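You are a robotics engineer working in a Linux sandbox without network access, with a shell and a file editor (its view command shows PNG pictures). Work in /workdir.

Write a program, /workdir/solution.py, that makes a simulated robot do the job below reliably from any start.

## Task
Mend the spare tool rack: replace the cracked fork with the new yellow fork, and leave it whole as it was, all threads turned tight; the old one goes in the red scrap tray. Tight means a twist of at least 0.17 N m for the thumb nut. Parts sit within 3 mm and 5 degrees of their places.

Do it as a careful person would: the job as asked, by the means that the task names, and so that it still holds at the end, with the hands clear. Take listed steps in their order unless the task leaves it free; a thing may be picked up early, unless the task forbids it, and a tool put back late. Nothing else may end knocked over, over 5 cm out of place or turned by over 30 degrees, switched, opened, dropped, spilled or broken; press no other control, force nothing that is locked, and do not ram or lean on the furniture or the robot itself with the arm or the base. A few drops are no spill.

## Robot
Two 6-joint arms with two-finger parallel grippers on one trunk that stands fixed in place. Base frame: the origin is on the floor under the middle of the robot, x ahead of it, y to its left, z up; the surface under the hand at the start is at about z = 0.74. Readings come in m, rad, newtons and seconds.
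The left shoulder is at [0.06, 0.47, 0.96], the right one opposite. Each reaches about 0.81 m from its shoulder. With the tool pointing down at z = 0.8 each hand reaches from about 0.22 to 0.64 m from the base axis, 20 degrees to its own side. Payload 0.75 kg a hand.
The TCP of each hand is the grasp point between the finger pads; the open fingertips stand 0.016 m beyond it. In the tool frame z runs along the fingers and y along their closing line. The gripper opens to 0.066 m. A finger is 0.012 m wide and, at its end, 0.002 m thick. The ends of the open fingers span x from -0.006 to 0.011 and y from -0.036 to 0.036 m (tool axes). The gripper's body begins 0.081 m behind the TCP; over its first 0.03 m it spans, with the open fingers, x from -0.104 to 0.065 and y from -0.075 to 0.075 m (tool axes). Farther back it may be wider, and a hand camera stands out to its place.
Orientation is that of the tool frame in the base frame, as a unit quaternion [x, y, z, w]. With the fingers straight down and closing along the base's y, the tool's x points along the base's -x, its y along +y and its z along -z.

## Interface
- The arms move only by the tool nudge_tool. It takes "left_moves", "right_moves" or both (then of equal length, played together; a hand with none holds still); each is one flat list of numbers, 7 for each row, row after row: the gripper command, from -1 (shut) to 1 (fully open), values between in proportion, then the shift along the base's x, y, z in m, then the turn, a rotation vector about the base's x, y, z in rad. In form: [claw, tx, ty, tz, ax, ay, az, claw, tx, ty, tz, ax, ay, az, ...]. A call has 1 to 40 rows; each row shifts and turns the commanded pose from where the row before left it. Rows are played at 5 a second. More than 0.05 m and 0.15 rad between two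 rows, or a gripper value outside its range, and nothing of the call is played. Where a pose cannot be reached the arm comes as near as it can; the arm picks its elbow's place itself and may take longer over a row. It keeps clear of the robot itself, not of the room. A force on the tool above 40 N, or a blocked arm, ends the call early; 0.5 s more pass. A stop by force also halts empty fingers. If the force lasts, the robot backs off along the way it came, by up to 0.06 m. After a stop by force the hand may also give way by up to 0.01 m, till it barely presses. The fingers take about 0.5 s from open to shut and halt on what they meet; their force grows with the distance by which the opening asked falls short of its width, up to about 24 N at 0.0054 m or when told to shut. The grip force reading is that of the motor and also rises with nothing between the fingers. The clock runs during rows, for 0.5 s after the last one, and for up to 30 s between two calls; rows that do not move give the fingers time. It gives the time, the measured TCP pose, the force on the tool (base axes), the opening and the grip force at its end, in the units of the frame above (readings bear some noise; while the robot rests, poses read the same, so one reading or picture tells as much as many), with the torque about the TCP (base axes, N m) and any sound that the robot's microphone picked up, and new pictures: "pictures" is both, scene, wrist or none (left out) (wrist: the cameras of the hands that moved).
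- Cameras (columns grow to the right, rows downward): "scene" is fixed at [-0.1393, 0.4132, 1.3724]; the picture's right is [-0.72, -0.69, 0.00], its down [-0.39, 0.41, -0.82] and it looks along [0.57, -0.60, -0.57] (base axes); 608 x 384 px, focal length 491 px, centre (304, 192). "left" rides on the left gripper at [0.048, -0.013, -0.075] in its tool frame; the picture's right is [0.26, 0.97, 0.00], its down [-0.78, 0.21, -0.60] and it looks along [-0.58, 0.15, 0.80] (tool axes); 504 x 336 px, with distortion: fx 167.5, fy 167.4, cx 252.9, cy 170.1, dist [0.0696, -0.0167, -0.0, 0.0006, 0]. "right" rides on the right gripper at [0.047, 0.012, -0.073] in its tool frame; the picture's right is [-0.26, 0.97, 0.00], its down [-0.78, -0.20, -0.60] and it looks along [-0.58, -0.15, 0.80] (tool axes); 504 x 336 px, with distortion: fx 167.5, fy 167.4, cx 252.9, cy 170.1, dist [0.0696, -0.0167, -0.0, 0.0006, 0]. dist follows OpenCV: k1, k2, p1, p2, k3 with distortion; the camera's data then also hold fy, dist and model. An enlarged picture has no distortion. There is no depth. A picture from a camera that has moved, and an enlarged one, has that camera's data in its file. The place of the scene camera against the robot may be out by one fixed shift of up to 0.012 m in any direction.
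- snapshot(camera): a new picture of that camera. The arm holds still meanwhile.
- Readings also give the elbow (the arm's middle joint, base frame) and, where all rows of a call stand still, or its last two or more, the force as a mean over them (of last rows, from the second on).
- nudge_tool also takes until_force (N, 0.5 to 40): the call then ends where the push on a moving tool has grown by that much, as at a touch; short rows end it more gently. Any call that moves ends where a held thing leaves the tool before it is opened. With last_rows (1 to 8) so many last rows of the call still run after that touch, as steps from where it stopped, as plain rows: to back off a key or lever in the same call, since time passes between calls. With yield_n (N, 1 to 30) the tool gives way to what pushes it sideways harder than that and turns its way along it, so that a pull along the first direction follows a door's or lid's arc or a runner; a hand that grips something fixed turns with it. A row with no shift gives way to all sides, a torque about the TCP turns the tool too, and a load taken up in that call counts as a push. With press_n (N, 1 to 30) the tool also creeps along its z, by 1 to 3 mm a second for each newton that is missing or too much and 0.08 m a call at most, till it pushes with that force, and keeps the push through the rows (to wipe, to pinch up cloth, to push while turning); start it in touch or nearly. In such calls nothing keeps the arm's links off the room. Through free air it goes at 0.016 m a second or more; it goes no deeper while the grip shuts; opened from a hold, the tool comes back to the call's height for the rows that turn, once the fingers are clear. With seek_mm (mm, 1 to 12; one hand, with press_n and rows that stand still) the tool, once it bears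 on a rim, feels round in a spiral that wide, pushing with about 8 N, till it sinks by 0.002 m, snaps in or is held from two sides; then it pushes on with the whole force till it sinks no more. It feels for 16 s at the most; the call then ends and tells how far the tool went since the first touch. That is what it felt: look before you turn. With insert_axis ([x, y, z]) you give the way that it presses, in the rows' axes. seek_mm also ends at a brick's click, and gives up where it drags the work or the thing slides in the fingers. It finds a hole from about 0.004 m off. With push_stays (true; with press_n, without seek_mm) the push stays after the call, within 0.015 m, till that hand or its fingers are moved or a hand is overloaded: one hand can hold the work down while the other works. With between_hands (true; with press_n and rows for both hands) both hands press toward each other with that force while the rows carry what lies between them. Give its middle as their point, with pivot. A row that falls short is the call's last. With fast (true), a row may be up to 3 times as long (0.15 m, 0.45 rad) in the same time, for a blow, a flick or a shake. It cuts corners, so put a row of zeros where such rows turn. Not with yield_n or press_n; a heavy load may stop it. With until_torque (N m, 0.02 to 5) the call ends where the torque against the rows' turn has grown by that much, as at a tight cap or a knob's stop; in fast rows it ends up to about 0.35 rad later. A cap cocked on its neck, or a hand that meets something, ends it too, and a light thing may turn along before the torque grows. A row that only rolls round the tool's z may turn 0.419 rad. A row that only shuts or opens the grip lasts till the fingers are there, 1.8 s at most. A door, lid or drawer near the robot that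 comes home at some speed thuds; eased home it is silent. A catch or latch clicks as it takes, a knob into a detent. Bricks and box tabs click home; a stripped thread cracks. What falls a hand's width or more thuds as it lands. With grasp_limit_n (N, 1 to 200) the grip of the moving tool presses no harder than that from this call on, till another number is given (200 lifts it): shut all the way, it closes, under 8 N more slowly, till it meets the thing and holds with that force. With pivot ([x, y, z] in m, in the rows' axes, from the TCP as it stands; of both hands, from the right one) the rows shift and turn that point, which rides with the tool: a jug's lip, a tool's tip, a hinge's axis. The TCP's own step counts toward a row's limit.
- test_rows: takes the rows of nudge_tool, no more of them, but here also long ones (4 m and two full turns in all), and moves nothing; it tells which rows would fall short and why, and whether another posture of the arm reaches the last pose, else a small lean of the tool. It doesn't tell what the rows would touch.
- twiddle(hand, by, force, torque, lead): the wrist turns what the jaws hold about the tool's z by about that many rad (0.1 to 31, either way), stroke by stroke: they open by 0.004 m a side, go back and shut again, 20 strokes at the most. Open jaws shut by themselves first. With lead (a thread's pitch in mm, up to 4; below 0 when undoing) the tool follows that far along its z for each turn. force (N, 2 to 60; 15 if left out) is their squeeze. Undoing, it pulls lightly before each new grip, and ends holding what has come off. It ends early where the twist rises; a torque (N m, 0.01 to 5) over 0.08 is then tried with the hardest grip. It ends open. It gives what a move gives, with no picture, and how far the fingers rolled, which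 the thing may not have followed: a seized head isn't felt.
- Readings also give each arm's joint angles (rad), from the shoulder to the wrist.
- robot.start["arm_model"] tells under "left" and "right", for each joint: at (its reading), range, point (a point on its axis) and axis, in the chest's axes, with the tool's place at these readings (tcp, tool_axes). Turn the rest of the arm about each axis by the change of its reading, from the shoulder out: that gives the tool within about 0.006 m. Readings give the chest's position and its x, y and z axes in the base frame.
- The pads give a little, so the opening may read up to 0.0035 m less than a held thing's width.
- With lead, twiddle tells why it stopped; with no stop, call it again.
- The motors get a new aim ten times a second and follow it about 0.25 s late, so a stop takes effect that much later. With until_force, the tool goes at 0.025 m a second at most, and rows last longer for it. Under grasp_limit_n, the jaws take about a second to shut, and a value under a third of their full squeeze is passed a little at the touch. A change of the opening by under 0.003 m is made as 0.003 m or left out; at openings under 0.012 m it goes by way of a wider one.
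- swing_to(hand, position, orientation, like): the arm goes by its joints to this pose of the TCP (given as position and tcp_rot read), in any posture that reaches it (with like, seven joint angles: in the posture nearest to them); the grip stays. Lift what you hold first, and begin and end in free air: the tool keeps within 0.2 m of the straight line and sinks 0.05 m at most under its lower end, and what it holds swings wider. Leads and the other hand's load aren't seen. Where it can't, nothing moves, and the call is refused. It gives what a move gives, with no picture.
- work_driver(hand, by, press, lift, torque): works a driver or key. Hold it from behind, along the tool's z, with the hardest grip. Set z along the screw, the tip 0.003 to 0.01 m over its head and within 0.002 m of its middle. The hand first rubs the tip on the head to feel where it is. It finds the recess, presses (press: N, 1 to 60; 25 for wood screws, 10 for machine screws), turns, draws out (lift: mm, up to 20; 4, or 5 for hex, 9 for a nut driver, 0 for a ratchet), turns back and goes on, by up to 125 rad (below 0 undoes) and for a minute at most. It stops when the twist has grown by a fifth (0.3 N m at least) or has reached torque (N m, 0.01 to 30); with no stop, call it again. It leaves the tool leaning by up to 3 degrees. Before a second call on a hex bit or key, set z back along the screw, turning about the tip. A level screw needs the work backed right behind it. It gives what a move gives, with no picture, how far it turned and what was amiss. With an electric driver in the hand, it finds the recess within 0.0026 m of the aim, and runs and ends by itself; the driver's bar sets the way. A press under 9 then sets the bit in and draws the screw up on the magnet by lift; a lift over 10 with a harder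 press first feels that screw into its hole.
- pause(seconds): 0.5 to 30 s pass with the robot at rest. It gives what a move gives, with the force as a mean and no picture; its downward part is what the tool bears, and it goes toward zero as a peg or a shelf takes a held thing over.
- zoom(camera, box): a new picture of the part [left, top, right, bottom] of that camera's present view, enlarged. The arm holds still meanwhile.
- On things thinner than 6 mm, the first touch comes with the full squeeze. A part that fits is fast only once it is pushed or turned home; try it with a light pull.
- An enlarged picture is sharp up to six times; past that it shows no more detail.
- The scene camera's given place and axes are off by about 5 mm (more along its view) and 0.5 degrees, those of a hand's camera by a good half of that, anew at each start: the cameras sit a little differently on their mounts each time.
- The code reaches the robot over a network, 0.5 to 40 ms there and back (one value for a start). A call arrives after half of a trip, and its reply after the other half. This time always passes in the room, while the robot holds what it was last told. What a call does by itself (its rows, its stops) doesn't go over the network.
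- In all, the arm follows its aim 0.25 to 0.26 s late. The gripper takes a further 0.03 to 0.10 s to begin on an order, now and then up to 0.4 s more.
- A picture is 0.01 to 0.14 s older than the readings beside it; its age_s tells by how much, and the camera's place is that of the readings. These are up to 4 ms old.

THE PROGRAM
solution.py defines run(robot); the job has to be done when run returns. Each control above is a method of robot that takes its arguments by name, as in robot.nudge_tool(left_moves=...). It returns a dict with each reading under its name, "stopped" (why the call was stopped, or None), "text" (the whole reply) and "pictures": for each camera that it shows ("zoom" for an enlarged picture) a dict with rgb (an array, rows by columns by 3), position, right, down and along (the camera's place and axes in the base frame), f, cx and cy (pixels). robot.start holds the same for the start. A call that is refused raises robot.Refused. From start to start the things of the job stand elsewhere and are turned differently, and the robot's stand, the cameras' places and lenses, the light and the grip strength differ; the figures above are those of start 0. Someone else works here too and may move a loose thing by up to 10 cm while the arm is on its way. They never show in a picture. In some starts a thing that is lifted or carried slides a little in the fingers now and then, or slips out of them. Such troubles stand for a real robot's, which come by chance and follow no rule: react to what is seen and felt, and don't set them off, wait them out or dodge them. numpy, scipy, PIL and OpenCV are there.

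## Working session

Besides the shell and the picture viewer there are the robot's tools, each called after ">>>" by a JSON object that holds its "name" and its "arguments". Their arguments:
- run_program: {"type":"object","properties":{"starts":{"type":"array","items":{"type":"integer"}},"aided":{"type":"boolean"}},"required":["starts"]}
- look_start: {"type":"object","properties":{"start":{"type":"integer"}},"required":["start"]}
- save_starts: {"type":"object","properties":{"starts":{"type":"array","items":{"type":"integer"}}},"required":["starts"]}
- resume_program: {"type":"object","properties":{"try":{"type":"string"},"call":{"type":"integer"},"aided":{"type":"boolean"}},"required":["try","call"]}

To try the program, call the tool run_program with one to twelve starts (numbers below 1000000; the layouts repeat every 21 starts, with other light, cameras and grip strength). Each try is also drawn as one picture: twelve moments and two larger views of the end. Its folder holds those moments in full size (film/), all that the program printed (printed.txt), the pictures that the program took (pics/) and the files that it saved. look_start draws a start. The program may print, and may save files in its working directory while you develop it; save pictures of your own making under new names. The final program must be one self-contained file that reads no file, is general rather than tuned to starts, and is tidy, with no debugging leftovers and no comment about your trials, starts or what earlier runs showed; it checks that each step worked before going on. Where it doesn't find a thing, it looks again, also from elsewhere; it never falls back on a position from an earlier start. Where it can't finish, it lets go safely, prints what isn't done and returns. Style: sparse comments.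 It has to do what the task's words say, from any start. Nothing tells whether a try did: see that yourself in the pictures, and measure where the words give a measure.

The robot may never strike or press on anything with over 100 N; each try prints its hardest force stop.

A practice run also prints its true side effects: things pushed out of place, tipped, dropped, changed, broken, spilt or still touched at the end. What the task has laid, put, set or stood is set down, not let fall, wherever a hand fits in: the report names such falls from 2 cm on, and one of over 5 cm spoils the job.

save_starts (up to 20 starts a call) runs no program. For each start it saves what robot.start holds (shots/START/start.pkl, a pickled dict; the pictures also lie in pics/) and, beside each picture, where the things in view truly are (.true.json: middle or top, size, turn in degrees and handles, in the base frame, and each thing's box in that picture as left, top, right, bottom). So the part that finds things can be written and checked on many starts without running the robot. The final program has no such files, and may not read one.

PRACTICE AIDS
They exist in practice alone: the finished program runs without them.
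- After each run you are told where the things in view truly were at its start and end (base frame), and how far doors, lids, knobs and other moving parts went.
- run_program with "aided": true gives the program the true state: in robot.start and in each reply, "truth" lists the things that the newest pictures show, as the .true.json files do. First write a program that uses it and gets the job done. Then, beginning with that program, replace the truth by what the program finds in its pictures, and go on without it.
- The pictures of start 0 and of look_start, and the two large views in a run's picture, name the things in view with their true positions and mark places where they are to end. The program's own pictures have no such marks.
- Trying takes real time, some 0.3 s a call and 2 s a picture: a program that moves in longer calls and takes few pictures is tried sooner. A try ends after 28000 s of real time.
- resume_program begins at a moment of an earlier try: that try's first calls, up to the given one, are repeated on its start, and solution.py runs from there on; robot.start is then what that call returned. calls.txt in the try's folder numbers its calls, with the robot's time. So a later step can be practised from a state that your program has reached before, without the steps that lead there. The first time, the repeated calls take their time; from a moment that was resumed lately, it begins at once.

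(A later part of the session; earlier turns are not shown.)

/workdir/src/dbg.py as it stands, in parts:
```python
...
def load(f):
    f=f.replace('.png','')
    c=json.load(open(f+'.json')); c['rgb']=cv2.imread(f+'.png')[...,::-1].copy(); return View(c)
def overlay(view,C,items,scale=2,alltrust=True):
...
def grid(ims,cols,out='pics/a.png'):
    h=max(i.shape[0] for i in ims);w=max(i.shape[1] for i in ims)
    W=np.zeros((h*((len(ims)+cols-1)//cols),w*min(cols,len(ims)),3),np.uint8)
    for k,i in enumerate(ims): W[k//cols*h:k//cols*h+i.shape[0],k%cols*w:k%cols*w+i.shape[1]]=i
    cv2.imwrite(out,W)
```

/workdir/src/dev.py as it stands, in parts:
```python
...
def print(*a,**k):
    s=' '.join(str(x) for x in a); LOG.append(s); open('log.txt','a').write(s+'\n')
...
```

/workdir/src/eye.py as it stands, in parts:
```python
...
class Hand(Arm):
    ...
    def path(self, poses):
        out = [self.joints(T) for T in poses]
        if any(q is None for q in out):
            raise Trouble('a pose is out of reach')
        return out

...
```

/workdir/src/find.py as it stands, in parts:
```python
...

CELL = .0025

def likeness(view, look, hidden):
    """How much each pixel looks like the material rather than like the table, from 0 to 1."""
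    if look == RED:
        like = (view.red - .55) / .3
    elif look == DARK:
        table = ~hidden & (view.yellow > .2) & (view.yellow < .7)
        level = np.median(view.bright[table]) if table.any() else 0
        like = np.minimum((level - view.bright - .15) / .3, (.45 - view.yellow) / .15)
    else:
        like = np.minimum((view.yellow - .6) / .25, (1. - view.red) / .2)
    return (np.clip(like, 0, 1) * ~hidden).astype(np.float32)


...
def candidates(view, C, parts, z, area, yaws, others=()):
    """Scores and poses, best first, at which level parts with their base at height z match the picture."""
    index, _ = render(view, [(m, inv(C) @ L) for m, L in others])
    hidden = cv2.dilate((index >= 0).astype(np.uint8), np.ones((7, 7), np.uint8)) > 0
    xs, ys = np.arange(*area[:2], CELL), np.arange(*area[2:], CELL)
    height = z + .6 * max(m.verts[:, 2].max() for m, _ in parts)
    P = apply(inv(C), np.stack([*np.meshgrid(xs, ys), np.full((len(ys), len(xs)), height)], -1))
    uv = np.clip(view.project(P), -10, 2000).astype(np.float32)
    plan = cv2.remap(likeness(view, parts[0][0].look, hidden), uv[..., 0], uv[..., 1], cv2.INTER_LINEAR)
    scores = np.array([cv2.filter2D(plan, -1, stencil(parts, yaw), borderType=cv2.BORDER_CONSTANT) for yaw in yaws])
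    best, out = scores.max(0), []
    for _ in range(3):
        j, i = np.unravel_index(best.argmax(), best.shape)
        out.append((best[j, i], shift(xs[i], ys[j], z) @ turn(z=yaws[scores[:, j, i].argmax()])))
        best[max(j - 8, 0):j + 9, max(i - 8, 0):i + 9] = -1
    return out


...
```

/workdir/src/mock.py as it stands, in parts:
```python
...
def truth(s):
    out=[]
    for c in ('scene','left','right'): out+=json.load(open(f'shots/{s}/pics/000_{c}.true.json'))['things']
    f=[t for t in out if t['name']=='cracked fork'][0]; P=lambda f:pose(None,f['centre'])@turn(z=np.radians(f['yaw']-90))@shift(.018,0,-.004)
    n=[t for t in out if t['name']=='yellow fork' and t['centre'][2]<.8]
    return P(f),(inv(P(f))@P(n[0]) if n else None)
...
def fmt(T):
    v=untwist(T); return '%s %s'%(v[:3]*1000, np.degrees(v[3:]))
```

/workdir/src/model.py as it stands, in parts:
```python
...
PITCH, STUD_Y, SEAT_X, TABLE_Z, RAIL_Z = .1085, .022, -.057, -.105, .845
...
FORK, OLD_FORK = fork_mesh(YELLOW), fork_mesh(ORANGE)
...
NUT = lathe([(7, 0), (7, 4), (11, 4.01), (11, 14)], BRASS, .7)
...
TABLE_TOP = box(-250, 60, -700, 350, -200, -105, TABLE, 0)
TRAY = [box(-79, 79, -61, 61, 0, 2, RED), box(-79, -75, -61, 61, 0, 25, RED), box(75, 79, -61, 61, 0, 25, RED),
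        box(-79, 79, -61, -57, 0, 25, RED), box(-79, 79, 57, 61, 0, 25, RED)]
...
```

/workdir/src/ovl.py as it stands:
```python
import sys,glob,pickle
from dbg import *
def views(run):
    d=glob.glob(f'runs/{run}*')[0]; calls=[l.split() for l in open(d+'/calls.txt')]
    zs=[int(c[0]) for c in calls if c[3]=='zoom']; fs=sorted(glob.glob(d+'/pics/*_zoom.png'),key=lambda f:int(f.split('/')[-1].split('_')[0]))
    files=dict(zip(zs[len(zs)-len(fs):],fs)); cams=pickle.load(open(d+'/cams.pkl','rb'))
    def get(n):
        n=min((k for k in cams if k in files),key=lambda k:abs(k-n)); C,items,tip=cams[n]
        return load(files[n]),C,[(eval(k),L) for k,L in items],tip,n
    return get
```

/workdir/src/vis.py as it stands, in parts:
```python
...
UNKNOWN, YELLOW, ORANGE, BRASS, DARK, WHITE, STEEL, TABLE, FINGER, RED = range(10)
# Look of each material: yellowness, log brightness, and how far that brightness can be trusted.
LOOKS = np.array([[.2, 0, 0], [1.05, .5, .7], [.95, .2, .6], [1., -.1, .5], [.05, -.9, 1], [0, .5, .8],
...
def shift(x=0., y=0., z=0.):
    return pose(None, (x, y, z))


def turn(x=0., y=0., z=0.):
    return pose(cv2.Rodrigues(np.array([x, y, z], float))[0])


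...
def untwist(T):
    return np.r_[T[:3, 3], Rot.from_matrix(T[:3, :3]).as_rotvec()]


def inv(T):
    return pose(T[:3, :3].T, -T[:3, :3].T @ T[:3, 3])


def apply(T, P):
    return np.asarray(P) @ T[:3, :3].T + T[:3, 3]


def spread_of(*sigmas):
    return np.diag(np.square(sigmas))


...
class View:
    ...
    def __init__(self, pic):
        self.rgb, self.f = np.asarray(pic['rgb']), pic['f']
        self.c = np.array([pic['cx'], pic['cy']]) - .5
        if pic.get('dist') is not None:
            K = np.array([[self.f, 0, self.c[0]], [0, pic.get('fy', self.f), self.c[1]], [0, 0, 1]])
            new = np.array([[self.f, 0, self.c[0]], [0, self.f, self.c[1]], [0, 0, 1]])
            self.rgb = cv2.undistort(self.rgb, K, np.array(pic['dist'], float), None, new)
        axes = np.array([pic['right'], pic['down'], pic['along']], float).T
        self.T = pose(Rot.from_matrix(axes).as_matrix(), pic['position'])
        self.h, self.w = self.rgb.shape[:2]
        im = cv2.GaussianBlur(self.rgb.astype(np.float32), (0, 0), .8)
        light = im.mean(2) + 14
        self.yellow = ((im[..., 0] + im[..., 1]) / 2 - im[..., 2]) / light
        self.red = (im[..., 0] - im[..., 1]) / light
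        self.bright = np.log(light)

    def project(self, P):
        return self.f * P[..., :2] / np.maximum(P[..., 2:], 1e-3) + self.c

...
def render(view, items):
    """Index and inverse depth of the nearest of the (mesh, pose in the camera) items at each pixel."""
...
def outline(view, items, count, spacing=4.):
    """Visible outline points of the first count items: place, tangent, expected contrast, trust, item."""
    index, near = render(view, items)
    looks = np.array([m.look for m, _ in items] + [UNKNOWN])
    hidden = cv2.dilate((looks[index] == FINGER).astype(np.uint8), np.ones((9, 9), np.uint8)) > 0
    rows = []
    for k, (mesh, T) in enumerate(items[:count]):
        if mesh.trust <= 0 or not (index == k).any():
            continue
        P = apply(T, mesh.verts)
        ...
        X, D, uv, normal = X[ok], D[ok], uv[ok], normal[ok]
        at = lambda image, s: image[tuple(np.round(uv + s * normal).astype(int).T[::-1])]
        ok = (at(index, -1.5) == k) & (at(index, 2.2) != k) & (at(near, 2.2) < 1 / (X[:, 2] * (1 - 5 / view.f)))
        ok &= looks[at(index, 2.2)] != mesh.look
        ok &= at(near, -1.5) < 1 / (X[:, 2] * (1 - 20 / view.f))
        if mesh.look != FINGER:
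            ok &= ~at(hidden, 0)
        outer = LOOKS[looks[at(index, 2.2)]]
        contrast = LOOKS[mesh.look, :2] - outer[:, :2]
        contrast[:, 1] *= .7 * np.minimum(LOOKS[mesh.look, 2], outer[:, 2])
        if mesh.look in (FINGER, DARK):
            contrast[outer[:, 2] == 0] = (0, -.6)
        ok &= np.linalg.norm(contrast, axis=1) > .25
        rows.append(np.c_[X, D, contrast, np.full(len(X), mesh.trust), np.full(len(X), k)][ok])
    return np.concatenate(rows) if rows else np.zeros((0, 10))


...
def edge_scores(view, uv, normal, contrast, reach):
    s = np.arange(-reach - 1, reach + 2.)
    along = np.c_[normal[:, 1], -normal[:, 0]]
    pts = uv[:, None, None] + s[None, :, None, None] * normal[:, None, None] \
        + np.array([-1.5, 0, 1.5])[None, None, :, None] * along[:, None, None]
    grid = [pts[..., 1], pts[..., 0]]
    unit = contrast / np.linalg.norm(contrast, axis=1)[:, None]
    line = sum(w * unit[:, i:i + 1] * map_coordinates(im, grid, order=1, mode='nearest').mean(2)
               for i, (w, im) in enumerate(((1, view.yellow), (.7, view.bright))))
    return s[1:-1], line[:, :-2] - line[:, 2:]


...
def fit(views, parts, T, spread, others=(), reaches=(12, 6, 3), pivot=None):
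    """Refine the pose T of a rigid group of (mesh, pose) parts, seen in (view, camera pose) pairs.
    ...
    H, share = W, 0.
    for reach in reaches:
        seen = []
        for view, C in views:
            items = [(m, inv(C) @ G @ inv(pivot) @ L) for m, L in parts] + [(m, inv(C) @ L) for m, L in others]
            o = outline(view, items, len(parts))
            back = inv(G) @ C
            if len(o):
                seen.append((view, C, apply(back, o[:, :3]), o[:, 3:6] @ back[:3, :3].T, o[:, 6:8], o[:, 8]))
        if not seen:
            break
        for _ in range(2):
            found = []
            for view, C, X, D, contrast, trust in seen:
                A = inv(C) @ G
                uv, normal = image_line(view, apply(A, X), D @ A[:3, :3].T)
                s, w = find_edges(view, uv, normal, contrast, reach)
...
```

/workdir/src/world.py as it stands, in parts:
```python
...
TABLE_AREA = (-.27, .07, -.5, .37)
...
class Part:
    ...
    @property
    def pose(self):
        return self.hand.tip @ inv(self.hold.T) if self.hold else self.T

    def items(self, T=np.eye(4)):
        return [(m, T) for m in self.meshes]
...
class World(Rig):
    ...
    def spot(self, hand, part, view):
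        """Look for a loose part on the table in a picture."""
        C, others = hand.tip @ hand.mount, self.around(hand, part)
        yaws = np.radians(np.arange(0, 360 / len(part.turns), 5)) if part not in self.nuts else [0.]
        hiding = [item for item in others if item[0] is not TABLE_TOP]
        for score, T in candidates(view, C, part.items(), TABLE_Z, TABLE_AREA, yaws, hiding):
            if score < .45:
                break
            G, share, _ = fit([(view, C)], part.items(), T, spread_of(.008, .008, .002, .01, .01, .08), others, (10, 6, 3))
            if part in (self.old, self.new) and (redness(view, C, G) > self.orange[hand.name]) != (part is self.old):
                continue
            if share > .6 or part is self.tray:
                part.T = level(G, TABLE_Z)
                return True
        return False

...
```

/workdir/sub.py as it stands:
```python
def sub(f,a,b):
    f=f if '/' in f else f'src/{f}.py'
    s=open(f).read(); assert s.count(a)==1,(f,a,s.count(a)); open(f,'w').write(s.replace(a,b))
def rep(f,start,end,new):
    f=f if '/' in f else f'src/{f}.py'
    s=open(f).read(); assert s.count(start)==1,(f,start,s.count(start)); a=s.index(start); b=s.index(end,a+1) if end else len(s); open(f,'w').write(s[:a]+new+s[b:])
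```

View /workdir/start0/pics/000_scene.png

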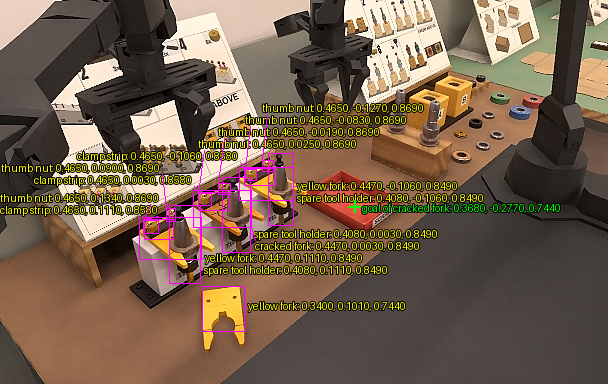

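```bash
cd /workdir; ls; ls runs | tail -30; ls shots | wc -l; cat pic.py ov.py sub.py build.py; cat /tmp/main.py
```

```text
build.py
mk.sh
mont.py
ov.py
pic.py
pics
rect.py
res.py
runs
shots
solution.py
src
start0
sub.py
truths.txt
011_start0
011_start7
012_start1
013_start1
014_start1
015_start16
015_start19
015_start5
017_start1
017_start7
018_start1
019_start1
020_start1
021_start1
022_start1
022_start7
023_start1
024_start1
025_start1
026_start1
026_start3
026_start9
027_start16
027_start22
027_start25
027_start3
027_start35
027_start5
027_start6
027_start7
21
import sys,glob
from mont import mont
run,cols,scale=sys.argv[1],int(sys.argv[2]),float(sys.argv[3]); d=glob.glob(f'runs/{run}*')[0]
calls=[l.split() for l in open(d+'/calls.txt')]
zs=[int(c[0]) for c in calls if c[3] in('zoom',)]; fs=sorted(glob.glob(d+'/pics/*_zoom.png'),key=lambda f:int(f.split('/')[-1].split('_')[0]))
zs=zs[len(zs)-len(fs):]
pick=[min(zip(zs,fs),key=lambda p:abs(p[0]-int(n))) for n in sys.argv[4:]]
print([(z,f.split('/')[-1]) for z,f in pick]); mont([f for _,f in pick],'pics/a.png',cols,scale)
import sys; sys.path.insert(0,'src')
from ovl import *
get=views(sys.argv[1]); ims=[]
for n in sys.argv[4:]:
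    v,C,items,tip,n=get(int(n)); im=overlay(v,C,items,float(sys.argv[3])); cv2.putText(im,str(n),(4,14),0,.5,(255,255,0)); ims.append(im)
grid(ims,int(sys.argv[2]))
def sub(f,a,b):
    f=f if '/' in f else f'src/{f}.py'
    s=open(f).read(); assert s.count(a)==1,(f,a,s.count(a)); open(f,'w').write(s.replace(a,b))
def rep(f,start,end,new):
    f=f if '/' in f else f'src/{f}.py'
    s=open(f).read(); assert s.count(start)==1,(f,start,s.count(start)); a=s.index(start); b=s.index(end,a+1) if end else len(s); open(f,'w').write(s[:a]+new+s[b:])
import sys,re
local=('vis','model','kin','arm','eye','plan','job','find','world')
out=[];imports=[]
for f in sys.argv[1:]:
    s=open(f if '/' in f else f'src/{f}.py').read()
    keep=[]
    for l in s.split('\n'):
        m=re.match(r'from (\w+) import \*',l)
        if m and m.group(1) in local: continue
        if re.match(r'(import|from) ',l):
            if l not in imports: imports.append(l)
            continue
        keep.append(l)
    out.append('\n'.join(keep).strip('\n'))
imports.sort(key=lambda l:(l.startswith('from'),l))
open('solution.py','w').write('\n'.join(imports)+'\n\n'+'\n\n\n'.join(out)+'\n')
def carry(w):
    part=w.new; t0=w.robot.t
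    hand=[h for h in w.hands if w.best_grasp(part.T,[g for g in w.any_grasps(part) if g.hand is h][:30],w.rooms(part))[0]>.4][0]
    for rep in range(4):
        while not part.hold:
            g=w.best_grasp(part.T,[g for g in w.any_grasps(part) if g.hand is hand],w.rooms(part))[1]
            if w.take(part,g): w.lift(part)
        T0=level(part.pose,TABLE_Z); G=hand.tip
        def rel():
            w.robot.snapshot(camera=hand.name); f=[t for t in w.robot.last.get('truth',[]) if t['name']=='yellow fork']
            f=min(f,key=lambda t:np.linalg.norm(apply(inv(w.rack),t['centre'])-part.pose[:3,3])) if f else None
            return f and '%s yaw %.0f tilt %s w%.1f'%((apply(inv(w.rack),f['centre'])-apply(part.pose,(-.018,0,.0045)))*1000,(f['yaw']-np.degrees(np.arctan2((w.rack@part.pose)[1,0],(w.rack@part.pose)[0,0]))+90)%360-180,f['tilt'],hand.width*1000)
        try:
            out=[rel()]
            for P in [shift(-.19-G[0,3],0,.02),shift(-.19-G[0,3],0,.14),shift(-.19-G[0,3],.1*hand.sign,.14),shift(-.19-G[0,3],0,.14),shift(-.19-G[0,3],0,.02)]:
                w.travel(hand,P@G); out.append(rel())
            print('carry',rep,' / '.join(str(o) for o in out))
            w.set_down(part,T0)
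        except Lost as e:
            print('carry LOST',rep,w.robot.n,fmt(part.T),' / '.join(str(o) for o in out)); w.recover(part); print('  found',fmt(part.T))
    w.withdraw(hand)
def main(robot):
    w=Dev(Spy(robot)); w.rack=truerack(robot); w.prepare(); print('tray',fmt(w.tray.T),tru(w,'tray'))
    try: carry(w)
    except Exception: print(traceback.format_exc())
    if w.new.hold: return
    w.persist(w.pull_holder)
    h=w.helper; f=h.follow
    def slow(path,**k):
        out=[]
        for i in range(0,len(path),3):
            ok=f(path[i:i+3],rest=0); out.append('%.0f/%.0f'%(np.linalg.norm(h.force),(h.q-path[i:i+3][-1])[1]*1000))
            if not ok: break
        print('force/lag',*out); return ok
    print('force',h.force,h.q*10); w.robot.pause(seconds=3); h.note(w.robot.last); print('force',h.force,h.q*10,fmt(w.holder.pose))
    h.follow=slow; w.park_holder(); h.follow=f
    w.persist(w.hang_holder); w.persist(w.seat_holder); print('DONE',w.robot.n,w.robot.t)
```

```bash
cd /workdir; export OMP_NUM_THREADS=1; cat > /tmp/t.py <<'E'
import sys; sys.path.insert(0,'src')
from mock import *
for s in range(21):
    rack,new=truth(s)
    out=[]
    for c in ('scene','left','right'): out+=json.load(open(f'shots/{s}/pics/000_{c}.true.json'))['things']
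    tr=[t for t in out if 'tray' in t['name']]
    print(s,fmt(rack),'new',None if new is None else fmt(new@shift(-.037)), [ (apply(inv(rack),t['centre'])*1000,t['yaw'],t['size']) for t in tr[:1]])
E
python3 /tmp/t.py; grep -n "spot\|tray" runs/027_start3/log.txt | head -30; grep -n "^tray" runs/027*/log.txt
```

```text
0 [465.   3. 845.] [0. 0. 0.] new [-140.4  109.2 -105. ] [  0.   0. -36.] []
1 [465. 103. 845.] [0. 0. 0.] new [ -85.8  235.4 -105. ] [  -0.   -0. -126.] []
2 [465. 103. 845.] [0. 0. 0.] new [  35.  284. -105.] [0. 0. 0.] []
3 [465.   3. 845.] [0. 0. 0.] new [-187.   78. -105.] [0. 0. 3.] []
4 [465.   3. 845.] [0. 0. 0.] new [-133.9  267.  -105. ] [ 0.  0. -6.] []
5 [515. 103. 845.] [0. 0. 0.] new [-159.6  -29.8 -105. ] [  0.   0. -29.] []
6 [465. -97. 845.] [0. 0. 0.] new [-139.7  243.1 -105. ] [  -0.   -0. -116.] []
7 [515.   3. 845.] [0. 0. 0.] new [-132.1  156.2 -105. ] [  0.   0. 118.] []
11:    spot 33 new fork False
12:    spot 33 scrap tray [-115.5 -294.4 -105. ] [ 0.   0.  94.7]
13:    spot 36 new fork False
14:    spot 39 new fork False
15:    spot 42 new fork False
16:    spot 45 new fork False
17:    spot 48 new fork False
18:    spot 51 new fork False
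24:    w=Dev(Spy(robot)); w.rack=truerack(robot); w.prepare(); print('tray',fmt(w.tray.T),tru(w,'tray'))
27:    self.search([self.worker, self.helper], self.new, self.tray)
runs/027_start16/log.txt:11:tray [-113.7 -293.  -105. ] [ 0.   0.  94.4] []
runs/027_start22/log.txt:13:tray [-112.5 -277.3 -105. ] [0.  0.  0.3] []
runs/027_start25/log.txt:13:tray [-115.7 -296.8 -105. ] [ 0.   0.  94.2] []
runs/027_start35/log.txt:13:tray [ -97.1 -278.3 -105. ] [0.  0.  0.2] []
runs/027_start5/log.txt:15:tray [-102.2 -279.7 -105. ] [0.  0.  0.1] []
runs/027_start6/log.txt:13:tray [-114.7 -290.6 -105. ] [ 0.   0.  94.9] []
runs/027_start7/log.txt:13:tray [-115.1 -293.5 -105. ] [ 0.   0.  94.7] []Traceback (most recent call last):
  File "/tmp/t.py", line 8, in <module>
    print(s,fmt(rack),'new',None if new is None else fmt(new@shift(-.037)), [ (apply(inv(rack),t['centre'])*1000,t['yaw'],t['size']) for t in tr[:1]])
                                                                                               ~^^^^^^^^^^
KeyError: 'centre'
```

```bash
cd /workdir; export OMP_NUM_THREADS=1; sed -i "s/, \[ (apply.*$/, tr[:1])/" /tmp/t.py; python3 /tmp/t.py | tail -13 | cut -c1-400; python3 ov.py 027_start7 1 1.5 33 >/dev/null; cp pics/a.png pics/b.png; cat > /tmp/t2.py <<'E'
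import sys; sys.path.insert(0,'src')
from ovl import *
import re
ims=[]
for r in ('027_start7','027_start35','027_start22','027_start5'):
    log=open(glob.glob(f'runs/{r}*')[0]+'/log.txt').read()
    n=int(re.findall(r'spot (\d+) scrap tray \[',log)[0])
    v,C,items,tip,n=views(r)(n); ims.append(overlay(v,C,items,1))
grid(ims,2)
E
python3 /tmp/t2.py
```

```text
8 [465. -97. 845.] [0. 0. 0.] new [-142.8  -51.  -105. ] [0. 0. 9.] [{'name': 'red scrap tray', 'top': [0.368, -0.377, 0.744], 'size': [0.114, 0.154], 'yaw': -90.0}]
9 [515.   3. 845.] [0. 0. 0.] new [-124.3  159.5 -105. ] [ 0.  0. 41.] []
10 [465. 103. 845.] [0. 0. 0.] new [-158.1  -31.7 -105. ] [  0.   0. -26.] []
11 [465.   3. 845.] [0. 0. 0.] new [-122.   226.8 -105. ] [ 0.  0. 65.] []
12 [465.   3. 845.] [0. 0. 0.] new [ -82.4  258.8 -105. ] [ 0.  0. 36.] []
13 [515.   3. 845.] [0. 0. 0.] new [ -25.1  264.3 -105. ] [ 0.  0. 42.] []
14 [465. 103. 845.] [0. 0. 0.] new [-106.9  163.7 -105. ] [  0.   0. 154.] []
15 [465.  53. 845.] [0. 0. 0.] new [-102.6   30.6 -105. ] [  -0.   -0. -166.] []
16 [361.7 295.7 845. ] [ 0.  0. 45.] new [-155.4  -35.7 -105. ] [  -0.   -0. -100.] []
17 [465. -47. 845.] [0. 0. 0.] new [-169.1  193.7 -105. ] [  0.   0. -42.] []
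18 [515.   3. 845.] [0. 0. 0.] new [-109.5   74.3 -105. ] [  -0.   -0. -131.] []
19 [465.  53. 845.] [0. 0. 0.] new [  27.  263. -105.] [  -0.   -0. -180.] []
20 [465.  53. 845.] [0. 0. 0.] new [-142.   139.7 -105. ] [0. 0. 4.] []
```

View /workdir/pics/a.png

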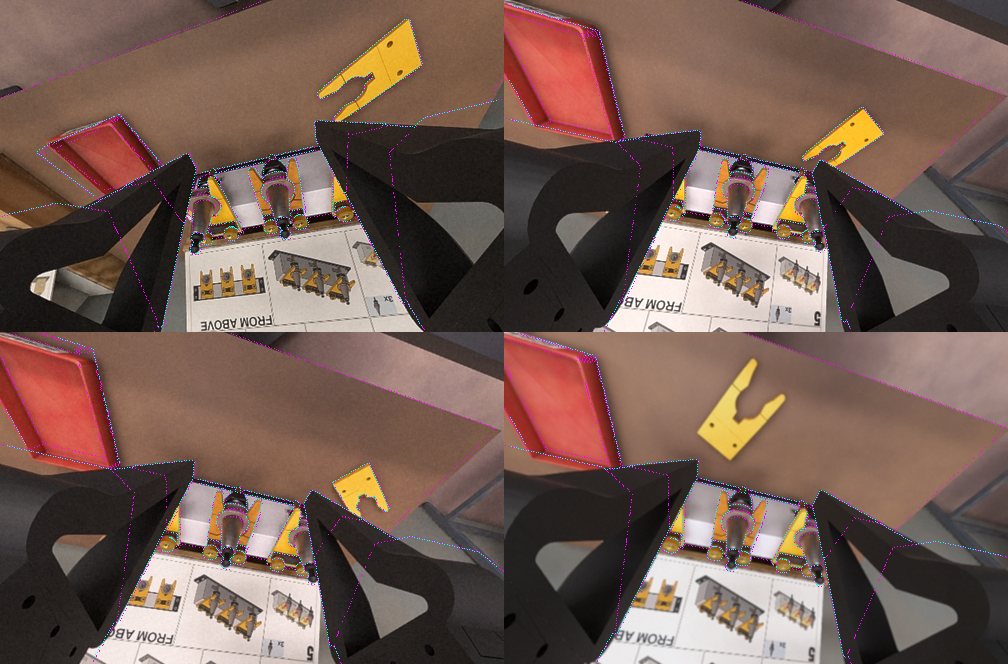

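```bash
cd /workdir; export OMP_NUM_THREADS=1; cat > /tmp/t3.py <<'E'
import sys; sys.path.insert(0,'src')
from ovl import *
import re
np.set_printoptions(precision=2,suppress=True,linewidth=190)
for d in sorted(glob.glob('runs/02[67]*')):
    r=d[5:]; log=open(d+'/log.txt').read(); get=views(r)
    ns=[int(n) for n in re.findall(r'spot (\d+) new fork', log)][:5]
    for n in ns:
        v,C,items,tip,n=get(n)
        if r=='027_start3': items=items+[(FORK,shift(-.187,.078,TABLE_Z)@turn(z=.05)@shift(.037))]
        idx,_=render(v,[(m,inv(C)@L) for m,L in items]); s=f'{r} {n}'
        im=v.rgb.astype(float)
        for name,test in (('table',lambda m,L:m is TABLE_TOP),('new',lambda m,L:m is FORK and L[2,3]<-.05),('old',lambda m,L:m is OLD_FORK),('nut',lambda m,L:m is NUT),('tray',lambda m,L:m in TRAY)):
            ks=[k for k,(m,L) in enumerate(items) if test(m,L)]
            mask=cv2.erode(np.isin(idx,ks).astype(np.uint8),np.ones((3,3)))>0
            if mask.sum()>20: s+=' | %s %s y%.2f r%.2f'%(name,np.median(im[mask],0).astype(int),np.median(v.yellow[mask]),np.median(v.red[mask]))
        print(s)
E
python3 /tmp/t3.py
```

```text
026_start1 35 | table [119  89  68] y0.33 r0.28 | new [234 174  38] y1.02 r0.37 | old [193 123  46] y0.81 r0.52 | nut [140 102  42] y0.72 r0.33 | tray [181  76  61] y0.58 r0.90
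026_start3 33 | table [176 138 106] y0.32 r0.24 | old [253 181  73] y0.77 r0.38 | nut [202 153  66] y0.71 r0.29 | tray [252 115  94] y0.53 r0.80
026_start3 36 | table [148 112  85] y0.34 r0.26 | new [255 206  60] y0.90 r0.26 | old [232 155  55] y0.83 r0.48 | nut [168 124  50] y0.72 r0.30 | tray [224 101  83] y0.53 r0.82
026_start9 33 | table [122  92  74] y0.30 r0.27 | new [235 172  34] y1.05 r0.39 | old [179 115  44] y0.79 r0.51 | nut [134  99  41] y0.70 r0.32 | tray [142  63  53] y0.54 r0.87
027_start16 34 | table [97 67 55] y0.32 r0.34 | new [254 190  77] y0.77 r0.34 | old [195 117  44] y0.82 r0.60 | nut [150 102  42] y0.73 r0.41 | tray [181  72  61] y0.56 r0.94
027_start22 35 | table [127  94  78] y0.29 r0.29 | new [248 195  68] y0.83 r0.29 | old [206 131  51] y0.79 r0.52 | nut [160 117  53] y0.69 r0.34 | tray [181  76  66] y0.55 r0.92
027_start25 39 | table [144 118 105] y0.19 r0.19 | new [250 214  77] y0.80 r0.18 | old [216 154  72] y0.68 r0.40 | nut [160 126  63] y0.60 r0.23 | tray [178  88  81] y0.46 r0.80
027_start3 33 | table [183 135 102] y0.37 r0.31 | new [255 247 115] y0.60 r0.04 | old [253 173  65] y0.82 r0.44 | nut [203 145  58] y0.74 r0.36 | tray [225 103  82] y0.58 r0.88
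027_start3 36 | table [161 116  86] y0.38 r0.33 | new [255 225  88] y0.75 r0.15 | old [240 151  52] y0.86 r0.55 | nut [173 121  47] y0.76 r0.37 | tray [200  85  68] y0.60 r0.92
027_start3 39 | table [176 131 100] y0.37 r0.30 | new [255 246 121] y0.59 r0.05 | old [223 141  56] y0.76 r0.43 | nut [198 139  53] y0.78 r0.37 | tray [238 113  92] y0.52 r0.79
027_start3 42 | table [199 159 123] y0.32 r0.23 | new [255 255 193] y0.25 r0.00 | old [236 161  62] y0.78 r0.45 | nut [224 169  68] y0.78 r0.33
027_start3 45 | table [159 122  94] y0.34 r0.26 | new [255 246 103] y0.68 r0.04 | old [243 167  61] y0.84 r0.46 | nut [190 144  59] y0.74 r0.30 | tray [131  47  34] y0.66 r1.01
027_start35 34 | table [131  99  82] y0.28 r0.28 | new [255 194  42] y1.02 r0.34 | old [217 139  55] y0.79 r0.52 | nut [158 116  53] y0.67 r0.33 | tray [196  83  72] y0.53 r0.90
027_start5 35 | table [142 109  91] y0.26 r0.26 | old [208 139  57] y0.76 r0.47 | nut [159 122  57] y0.65 r0.29 | tray [196  85  76] y0.50 r0.86
027_start5 38 | table [146 111  92] y0.28 r0.27 | old [215 141  57] y0.78 r0.49 | nut [162 120  57] y0.65 r0.30 | tray [213  92  82] y0.50 r0.86
027_start5 41 | table [159 114  92] y0.33 r0.33 | new [255 206  82] y0.76 r0.25 | nut [177 125  53] y0.72 r0.37 | tray [218  95  84] y0.51 r0.85
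027_start6 35 | table [137 105  87] y0.27 r0.25 | new [252 205  73] y0.82 r0.25 | old [213 143  56] y0.78 r0.48 | nut [151 114  50] y0.68 r0.30 | tray [166  78  68] y0.51 r0.85
027_start7 33 | table [125  94  75] y0.31 r0.27 | new [236 179  48] y0.95 r0.34 | old [189 122  45] y0.80 r0.51 | nut [138  99  39] y0.72 r0.33 | tray [146  66  55] y0.54 r0.87
```

```bash
cd /workdir; export OMP_NUM_THREADS=1; cp -r src /tmp/src_ctx5; cat > /tmp/e.py <<'E'
from sub import *
rep('vis','# Look of each','\n\n\ndef pose','''# Look of each material: yellowness, log brightness, redness, and how far that brightness can be trusted.
LOOKS = np.array([[.2, 0, 0, 0], [1.05, .5, 0, .7], [.95, .2, 0, .6], [1., -.1, 0, .5], [.05, -.9, 0, 1], [0, .5, 0, .8],
                  [.2, -.1, 0, .4], [.35, 0, 0, .8], [.05, -1.4, 0, 1], [.55, 0, .6, .5]])''')
rep('vis','        im = cv2.GaussianBlur','\n    def project','''        r, g, b = np.moveaxis(cv2.GaussianBlur(self.rgb.astype(np.float32), (0, 0), .8), 2, 0)
        light = (r + g + b) / 3 + 14
        glare = np.clip((g - 215) / 40, 0, 1) * np.clip((g - b - 20) / 40, 0, 1)
        self.yellow = np.maximum(((r + g) / 2 - b) / light, .9 * glare)
        self.red, self.bright = (r - g) / light, np.log(light)
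''')
sub('vis','LOOKS[mesh.look, :2] - outer[:, :2]','LOOKS[mesh.look, :3] - outer[:, :3]')
sub('vis','np.minimum(LOOKS[mesh.look, 2], outer[:, 2])','np.minimum(LOOKS[mesh.look, 3], outer[:, 3])')
sub('vis','contrast[outer[:, 2] == 0] = (0, -.6)','contrast[outer[:, 3] == 0] = (0, -.6, 0)')
sub('vis','np.zeros((0, 10))','np.zeros((0, 10))')
sub('vis','np.full(len(X), mesh.trust), np.full(len(X), k)]','np.full(len(X), mesh.trust)]')
sub('vis','expected contrast, trust, item.','expected contrast, trust.')
sub('vis','((1, view.yellow), (.7, view.bright))','((1, view.yellow), (.7, view.bright), (1, view.red))')
sub('vis','o[:, 6:8], o[:, 8]','o[:, 6:9], o[:, 9]')
sub('find','''    return (np.clip(like, 0, 1) * ~hidden).astype(np.float32)''','''    return np.where(hidden, UNSEEN, np.clip(like, 0, 1)).astype(np.float32)''')
sub('find','CELL = .0025','CELL, UNSEEN = .0025, .3')
sub('find','uv[..., 1], cv2.INTER_LINEAR)','uv[..., 1], cv2.INTER_LINEAR,\n                     borderValue=UNSEEN)')
sub('find','(view.red - .55) / .3','(view.red - .55) / .2')
sub('find','(view.yellow - .6) / .25','(view.yellow - .5) / .2')
sub('world','if share > .6 or part is self.tray:','if share > .6:')
E
python3 /tmp/e.py 2>&1 || PYTHONPATH=. python3 /tmp/e.py; grep -n "LOOKS" src/*.py | cut -c1-150
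cat > /tmp/t4.py <<'E'
import sys; sys.path.insert(0,'src')
from mock import *
from ovl import views
import re,glob
for d in sorted(glob.glob('runs/02[67]*')):
    r=d[5:]; log=open(d+'/log.txt').read(); get=views(r)
    ns=[int(n) for n in re.findall(r'spot (\d+) new fork', log)][:7]
    for n in ns:
        v,C,items,tip,n=get(n); s=f'{r} {n}'
        others=[(m,L) for m,L in items if m not in TRAY and not (m is FORK and L[2,3]<-.05)]
        for parts,yaws in (([(FORK,np.eye(4))],np.radians(np.arange(0,360,5))),([(m,np.eye(4)) for m in TRAY],np.radians(np.arange(0,180,5)))):
            sc,T=candidates(v,C,parts,TABLE_Z,TABLE_AREA,yaws,[i for i in others if i[0] is not TABLE_TOP])[0]
            G,share,_=fit([(v,C)],parts,T,spread_of(.008,.008,.002,.01,.01,.08),others,(16,10,6,3))
            s+=' | %.2f %.2f %s'%(sc,share,untwist(G)[[0,1,5]]*(1000,1000,57.3))
        print(s)
E
python3 /tmp/t4.py
```

```text
src/dbg.py:11:    lk=LOOKS.copy()
src/vis.py:10:LOOKS = np.array([[.2, 0, 0, 0], [1.05, .5, 0, .7], [.95, .2, 0, .6], [1., -.1, 0, .5], [.05, -.9, 0, 1], [0, .5, 0, .8],
src/vis.py:195:        outer = LOOKS[looks[at(index, 2.2)]]
src/vis.py:196:        contrast = LOOKS[mesh.look, :3] - outer[:, :3]
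src/vis.py:197:        contrast[:, 1] *= .7 * np.minimum(LOOKS[mesh.look, 3], outer[:, 3])
026_start1 35 | 0.62 0.84 [-111.   206.8 -126.1] | 0.65 0.81 [-114.2 -296.2   91.2]
026_start3 33 | 0.86 0.89 [-150.4   83.     3.9] | 0.48 0.84 [ -97.3 -277.3    0. ]
026_start3 36 | 0.60 0.48 [-158.    89.    93.6] | 0.49 0.96 [ -78.  -295.4   90.1]
026_start9 33 | 0.89 0.87 [-97.6 184.1  40.3] | 0.76 0.37 [-117.8 -274.2   94.5]
027_start16 34 | 0.91 0.85 [-165.2  -71.3 -100.4] | 0.63 0.82 [-114.9 -296.2   90.9]
027_start22 35 | 0.76 0.73 [-111.4  207.2 -125.9] | 0.61 0.87 [ -96.  -277.3    0.2]
027_start25 39 | 0.77 1.00 [-98.7 260.7  -5.6] | 0.69 0.58 [-115.2 -270.    90.4]
027_start3 33 | 0.79 0.95 [-153.9   80.1    4.6] | 0.73 0.44 [-116.2 -299.5   90.1]
027_start3 36 | 0.26 0.40 [-157.9   86.2   93.6] | 0.62 0.43 [ -76.8 -299.1   90.2]
027_start3 39 | 0.50 0.28 [-159.6   81.7   91.6] | 0.56 0.89 [ -96.4 -281.4    1.1]
027_start3 42 | 0.67 0.99 [-151.2   81.5    3.3] | 0.17 0.13 [-10.  124.5   4.7]
027_start3 45 | 0.38 0.42 [-156.7   75.5  -87.9] | 0.22 0.24 [  9.2 106.7  89.5]
027_start3 48 | 0.19 0.05 [-139.  -479.9  135. ] | 0.60 0.41 [ -74.7 -298.2   90.6]
027_start3 51 | 0.16 0.20 [-247.7  331.2  178.1] | 0.21 0.35 [  9.8 112.4  89.9]
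027_start35 34 | 0.70 0.98 [-143.4  180.6  154. ] | 0.64 0.88 [ -97.2 -278.4    0.1]
027_start5 35 | 0.71 0.65 [-128.2  -46.4  -28.3] | 0.62 0.85 [ -96.8 -279.9    0.3]
027_start5 38 | 0.55 0.82 [-128.4  -47.1  -29.2] | 0.51 0.93 [ -76.2 -297.9   90. ]
027_start5 41 | 0.79 0.97 [-127.7  -49.1  -29.6] | 0.58 0.89 [ -96.6 -279.4    0.7]
027_start6 35 | 0.93 0.77 [-158.3  213.1 -116. ] | 0.73 0.41 [-115.  -292.5   94. ]
027_start7 33 | 0.83 0.99 [-149.3  187.9  117.6] | 0.75 0.36 [-115.7 -293.4   95. ]
```

```bash
cd /workdir; sed -n 9,60p runs/027_start16/log.txt | cut -c1-190; echo; grep -n -B3 -A1 " down " runs/026_start9/log.txt | cut -c1-200 | tail -75
```

```text
    spot 34 new fork [-165.2  -71.3 -105. ] [  -0.    -0.  -100.4]
    spot 34 scrap tray [-113.7 -293.  -105. ] [ 0.   0.  94.4]
tray [-113.7 -293.  -105. ] [ 0.   0.  94.4] []
    measure 37 new fork 0.71 [ 3.4 -1.   0.5] [ 0.1 -0.1  0.4]
    measure 40 new fork 0.77 [ 0.2  0.1 -0.1] [-0.  -0.  -0.1]
    measure 42 new fork 0.86 [ 1.  -0.  -1.4] [ 0.1  0.2 -0.1]
 45   136 down      [-0.7 -2.1  3.8] [-0.2  0.   0.2] w25.2 | [-163.8  -57.9 -101.6] [   0.2   -0.2 -100.1] | ['[-160.1  -55.9 -100. ] yaw -99 tilt 0']
    measure 50 new fork 0.74 [ 1.3 -0.5  0.2] [-0.  -0.   0.6]
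    measure 57 new fork 0.81 [ 0.6  0.1 -0.1] [ 0. -0.  0.]
 64   161 down      [-0.4 -0.3  3.4] [-0.1  0.1 -0.1] w25.2 | [-164.7  -59.6 -101.4] [  0.2  -0.2 -99.4] | ['[-160.8  -56.6 -101. ] yaw -99 tilt 0']
    measure 73 new fork 0.76 [ 3.5 -3.8 -0.1] [0.2 0.2 0.1]
    measure 77 new fork 0.86 [ 0.2 -0.3 -0.3] [-0. -0. -0.]
 84   185 down      [ 0.4 -0.8  4. ] [-0.1 -0.2  0.1] w24.7 | [-169.4  -62.6 -101.8] [  0.4  -0.2 -99.3] | ['[-165.1  -59.4 -101. ] yaw -99 tilt 0']
    measure 89 new fork 0.87 [-0.1 -0.2  0.1] [0.  0.  0.3]
    measure 96 new fork 0.86 [0.3 0.1 0. ] [ 0. -0.  0.]
 99   203 down      [-0.  -0.9  3.8] [-0.3 -0.1  0.1] w24.7 | [-169.7  -62.8 -101.7] [  0.4  -0.2 -99. ] | ['[-165.8  -60.1 -101. ] yaw -98 tilt 0']
    measure 104 new fork 0.82 [ 0.7 -0.6  0. ] [ 0.  -0.   0.5]
    measure 106 new fork 0.84 [ 0.4  0.2 -0. ] [ 0. -0. -0.]
111   218 down      [-0.3 -0.7  3.9] [ 0.1  0.1 -0.1] w24.7 | [-170.3  -63.8 -101.7] [  0.4  -0.2 -98.6] | ['[-166.5  -60.8 -101. ] yaw -98 tilt 0']
    measure 116 new fork 0.83 [ 0.5 -0.7  0.1] [0.  0.  0.7]
    measure 119 new fork 0.84 [ 0.4  0.1 -0. ] [-0.  -0.   0.1]
128   240 down      [-0.3 -1.1  4. ] [-0.4  0.  -0.2] w24.7 | [-171.2  -64.6 -101.6] [  0.4  -0.2 -97.7] | ['[-167.2  -61.5 -101. ] yaw -97 tilt 0']
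Traceback (most recent call last):
  File "solution.py", line 1721, in main
    try: carry(w)
         ~~~~~^^^
  File "solution.py", line 1704, in carry
    if w.take(part,g): w.lift(part)
       ~~~~~~^^^^^^^^
  File "solution.py", line 1130, in take
    raise Trouble(f'the fingers do not get hold of the {part.name}')
<run_path>.Trouble: the fingers do not get hold of the new fork

=== pull_holder_ call 130 t 242
    look 135 0.74 [-0.2  0.8  1.8] [ 0.3 -0.1  0.3]
Traceback (most recent call last):
  File "solution.py", line 1693, in run
    try: main(robot)
         ~~~~^^^^^^^
  File "solution.py", line 1724, in main
    w.persist(w.pull_holder)
    ~~~~~~~~~^^^^^^^^^^^^^^^
  File "solution.py", line 1676, in persist
    print('=== %s call %d t %.0f'%(name,self.robot.n,self.robot.t)); dump(self,'%d_%s'%(self.robot.n,name)); super().persist(step,*a)
                                                                                                             ~~~~~~~~~~~~~~~^^^^^^^^^
  File "solution.py", line 1199, in persist
    if step(*arguments):
       ~~~~^^^^^^^^^^^^
  File "solution.py", line 1448, in pull_holder
    hand.settle(G @ shift(z=-.025), .002)
    ~~~~~~~~~~~^^^^^^^^^^^^^^^^^^^^^^^^^^
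  File "solution.py", line 542, in settle

14-    measure 37 new fork 0.78 [1.6 0.3 0.5] [0.  0.  0.2]
15-    measure 40 new fork 0.78 [ 0.4 -0.2 -0.4] [ 0.  -0.   0.1]
16-    measure 43 new fork 0.88 [ 0.1  0.  -0.7] [ 0.  -0.1  0. ]
17: 52   125 down      [ 0.1 -1.1  0.6] [-0.1  0.1 -0.1] w25.2 | [-109.8  173.8 -101.2] [ 0.1 -0.1 40.6] | ['[-110.  172. -101.] yaw 41 tilt 0']
18- 56   129 lift      [-1.   1.3 -1.3] [ 0.3  0.3 -0. ] w13.7
--
224-    look 505 0.78 [-0.1  0.1  0. ] [0.  0.1 0.1]
225-    look 508 0.77 [-0.   0.2 -0.1] [-0.   0.1 -0.1]
226-    look 515 0.81 [-0.1  0.3 -0.2] [ 0.  -0.  -0.1]
227:524  1143 down      [ 0.9 -0.2  0.5] [ 0.6 -0.3 -1.4] w66.1 | [ 0.  0. 13.] [0. 0. 0.] | ['[ 0. -1. 13.] yaw -180 tilt 0']
228-529  1151 lift      [-1.1 -2.1 -3.9] [-0.3  0.3 -0.7] w61.0
--
237-    look 553 0.75 [ 0.3 -0.1  0.1] [ 0.  0. -0.]
238-    look 556 0.73 [-0.2 -0.1  0.3] [ 0.   0.  -0.1]
239-    look 558 0.79 [0.2 0.1 0.3] [-0.  -0.1 -0. ]
240:567  1214 down      [ 0.5 -1.2 -1.8] [-0.1 -0.2 -0.9] w66.1 | [-18.    0.    4.5] [0. 0. 0.] | ['[-18.   0.   4.] yaw -1 tilt 0']
241-572  1222 lift      [-0.2 -0.9 -3.6] [-0.2  0.4 -0.4] w63.3
--
250-    measure 593 new fork 1.00 [-0.7 -1.2  0.4] [-0.   0.1  0.3]
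251-    measure 596 new fork 0.98 [-0.2  0.1  0.2] [-0.   0.1  0. ]
252-    measure 603 new fork 0.98 [ 0.2 -0.3 -0.1] [-0.   0.1  0. ]
253:612  1286 down      [2.4 3.5 7.2] [ 0.9 -0.7 -0.4] w66.1 | [-145.7  -83.2  -99.9] [-0.   0.2  0.3] | ['[-142.  -87. -101.] yaw -1 tilt 0']
254-    measure 617 new fork 0.97 [ 1.8 -5.3  0. ] [-0.1  0.2 -1.7]
255-    measure 624 new fork 0.99 [ 0.3  0.1 -0.1] [ 0.  -0.   0.1]
256:627  1304 down      [2.5 4.7 7.2] [ 0.9 -0.5  0. ] w66.1 | [-143.6  -88.   -99.9] [-0.2  0.4 -1.3] | ['[-141.  -86. -100.] yaw 0 tilt 0']
257-    measure 632 new fork 1.00 [ 0.9  1.5 -0. ] [-0.  -0.   0.5]
258-    measure 636 new fork 0.98 [ 0.6  0.3 -0.2] [ 0.  -0.   0.4]
259:645  1328 down      [2.4 3.4 7.3] [ 0.3 -0.5  0.4] w66.1 | [-142.1  -86.4 -100.2] [-0.2  0.3 -0.4] | ['[-138.  -86. -100.] yaw 0 tilt 0']
260-    measure 650 new fork 0.99 [ 1.3 -0.1  0.4] [-0.  -0.   0.1]
261-    measure 652 new fork 0.99 [ 0.6  0.2 -0.1] [ 0.  -0.   0.2]
262:659  1346 down      [-0.7 -0.4 -0.4] [ 0.2  0.1 -0.3] w66.1 | [-140.2  -86.4 -100. ] [-0.2  0.3 -0.2] | ['[-138.  -87. -101.] yaw 0 tilt 0']
263-662  1349 lift      [-0.2 -1.8 -1.5] [-0.5  0.1 -0. ] w63.3
--
283-    measure 728 clamp strip 1.00 [-0.2  0.5 -0.3] [0. 0. 0.]
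284-    measure 731 clamp strip 1.00 [ 0.7 -0.1  0.1] [ 0. -0. -0.]
285-    measure 737 clamp strip 1.00 [ 0.3 -0.3  0. ] [ 0.   0.  -0.1]
286:746  1464 down      [3.6 2.5 7.2] [ 0.9 -0.5 -0.7] w66.1 | [ -97.8 -155.8 -102.1] [ 0.   0.  78.9] | ['[ -94. -157. -101.] yaw -100 tilt 0']
287-    measure 751 clamp strip 1.00 [ 0.2 -0.6 -0.2] [0. 0. 0.]
288-    measure 757 clamp strip 1.00 [ 0.4 -0.4  0.2] [ 0.   0.  -0.1]
289:762  1484 down      [0.7 0.5 0.4] [ 0.3  0.1 -0.3] w66.1 | [ -96.8 -155.4 -102.1] [ 0.1  0.1 78.9] | ['[ -94. -157. -101.] yaw -100 tilt 0']
290-765  1487 lift      [ 0.3 -0.3 -0.5] [ 0.2 -0.1 -0.4] w61.0
--
302-    measure 804 thumb nut 1.00 [ 1.1 -0.9  0.4] [ 0.  0. -0.]
303-    measure 807 thumb nut 1.00 [ 0.4 -0.1  0. ] [ 0.  0. -0.]
304-    measure 813 thumb nut 1.00 [ 0.2 -0.   0.2] [-0.  0.  0.]
305:822  1578 down      [0.  1.4 0.9] [ 0.2  0.2 -0.2] w33.9 | [-179.9    8.8  -98.1] [-0.1  0.   0.4] | ['[-180.    8.  -98.] yaw -66 tilt 0']
306-827  1583 lift      [-0.9 -0.4 -1.3] [-0.1  0.3  0.1] w19.6
--
396-    measure 989 thumb nut 0.98 [-0.6  0.1 -0.1] [-0. -0.  0.]
397-    measure 992 thumb nut 1.00 [ 0.1  0.  -0.2] [-0.  0.  0.]
398-    measure 997 thumb nut 1.00 [0.6 0.2 0. ] [-0.  0.  0.]
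399:1004  1961 down      [ 1.1  0.5 -0.7] [ 0.1  0.  -0.3] w34.4 | [-181.7 -154.4  -98.5] [-0.   0.  39.4] | ['[-179. -155.  -98.] yaw 157 tilt 0']
400-1009  1966 lift      [ 0.  -0.3 -0.6] [-0.2  0.2 -0.4] w19.6
--
732-    measure 1482 cracked fork 0.79 [-0.4  0.1 -0.4] [ 0.   0.  -0.2]
733-    measure 1485 cracked fork 0.78 [ 0.6 -0.  -0.2] [ 0.   0.  -0.1]
734-    measure 1492 cracked fork 0.77 [0.6 0.1 0. ] [-0.   0.   0.1]
735:1501  2770 down      [1.1 2.7 0.6] [ 0.7 -0.2 -0.2] w24.6 | [-179.6  141.3 -100.3] [-0.1  0.1 78.8] | ['[-179.  140. -101.] yaw 79 tilt 0']
736-1506  2775 lift      [ 0.4 -1.3 -5.5] [-0.1 -0.  -0.2] w14.3
```

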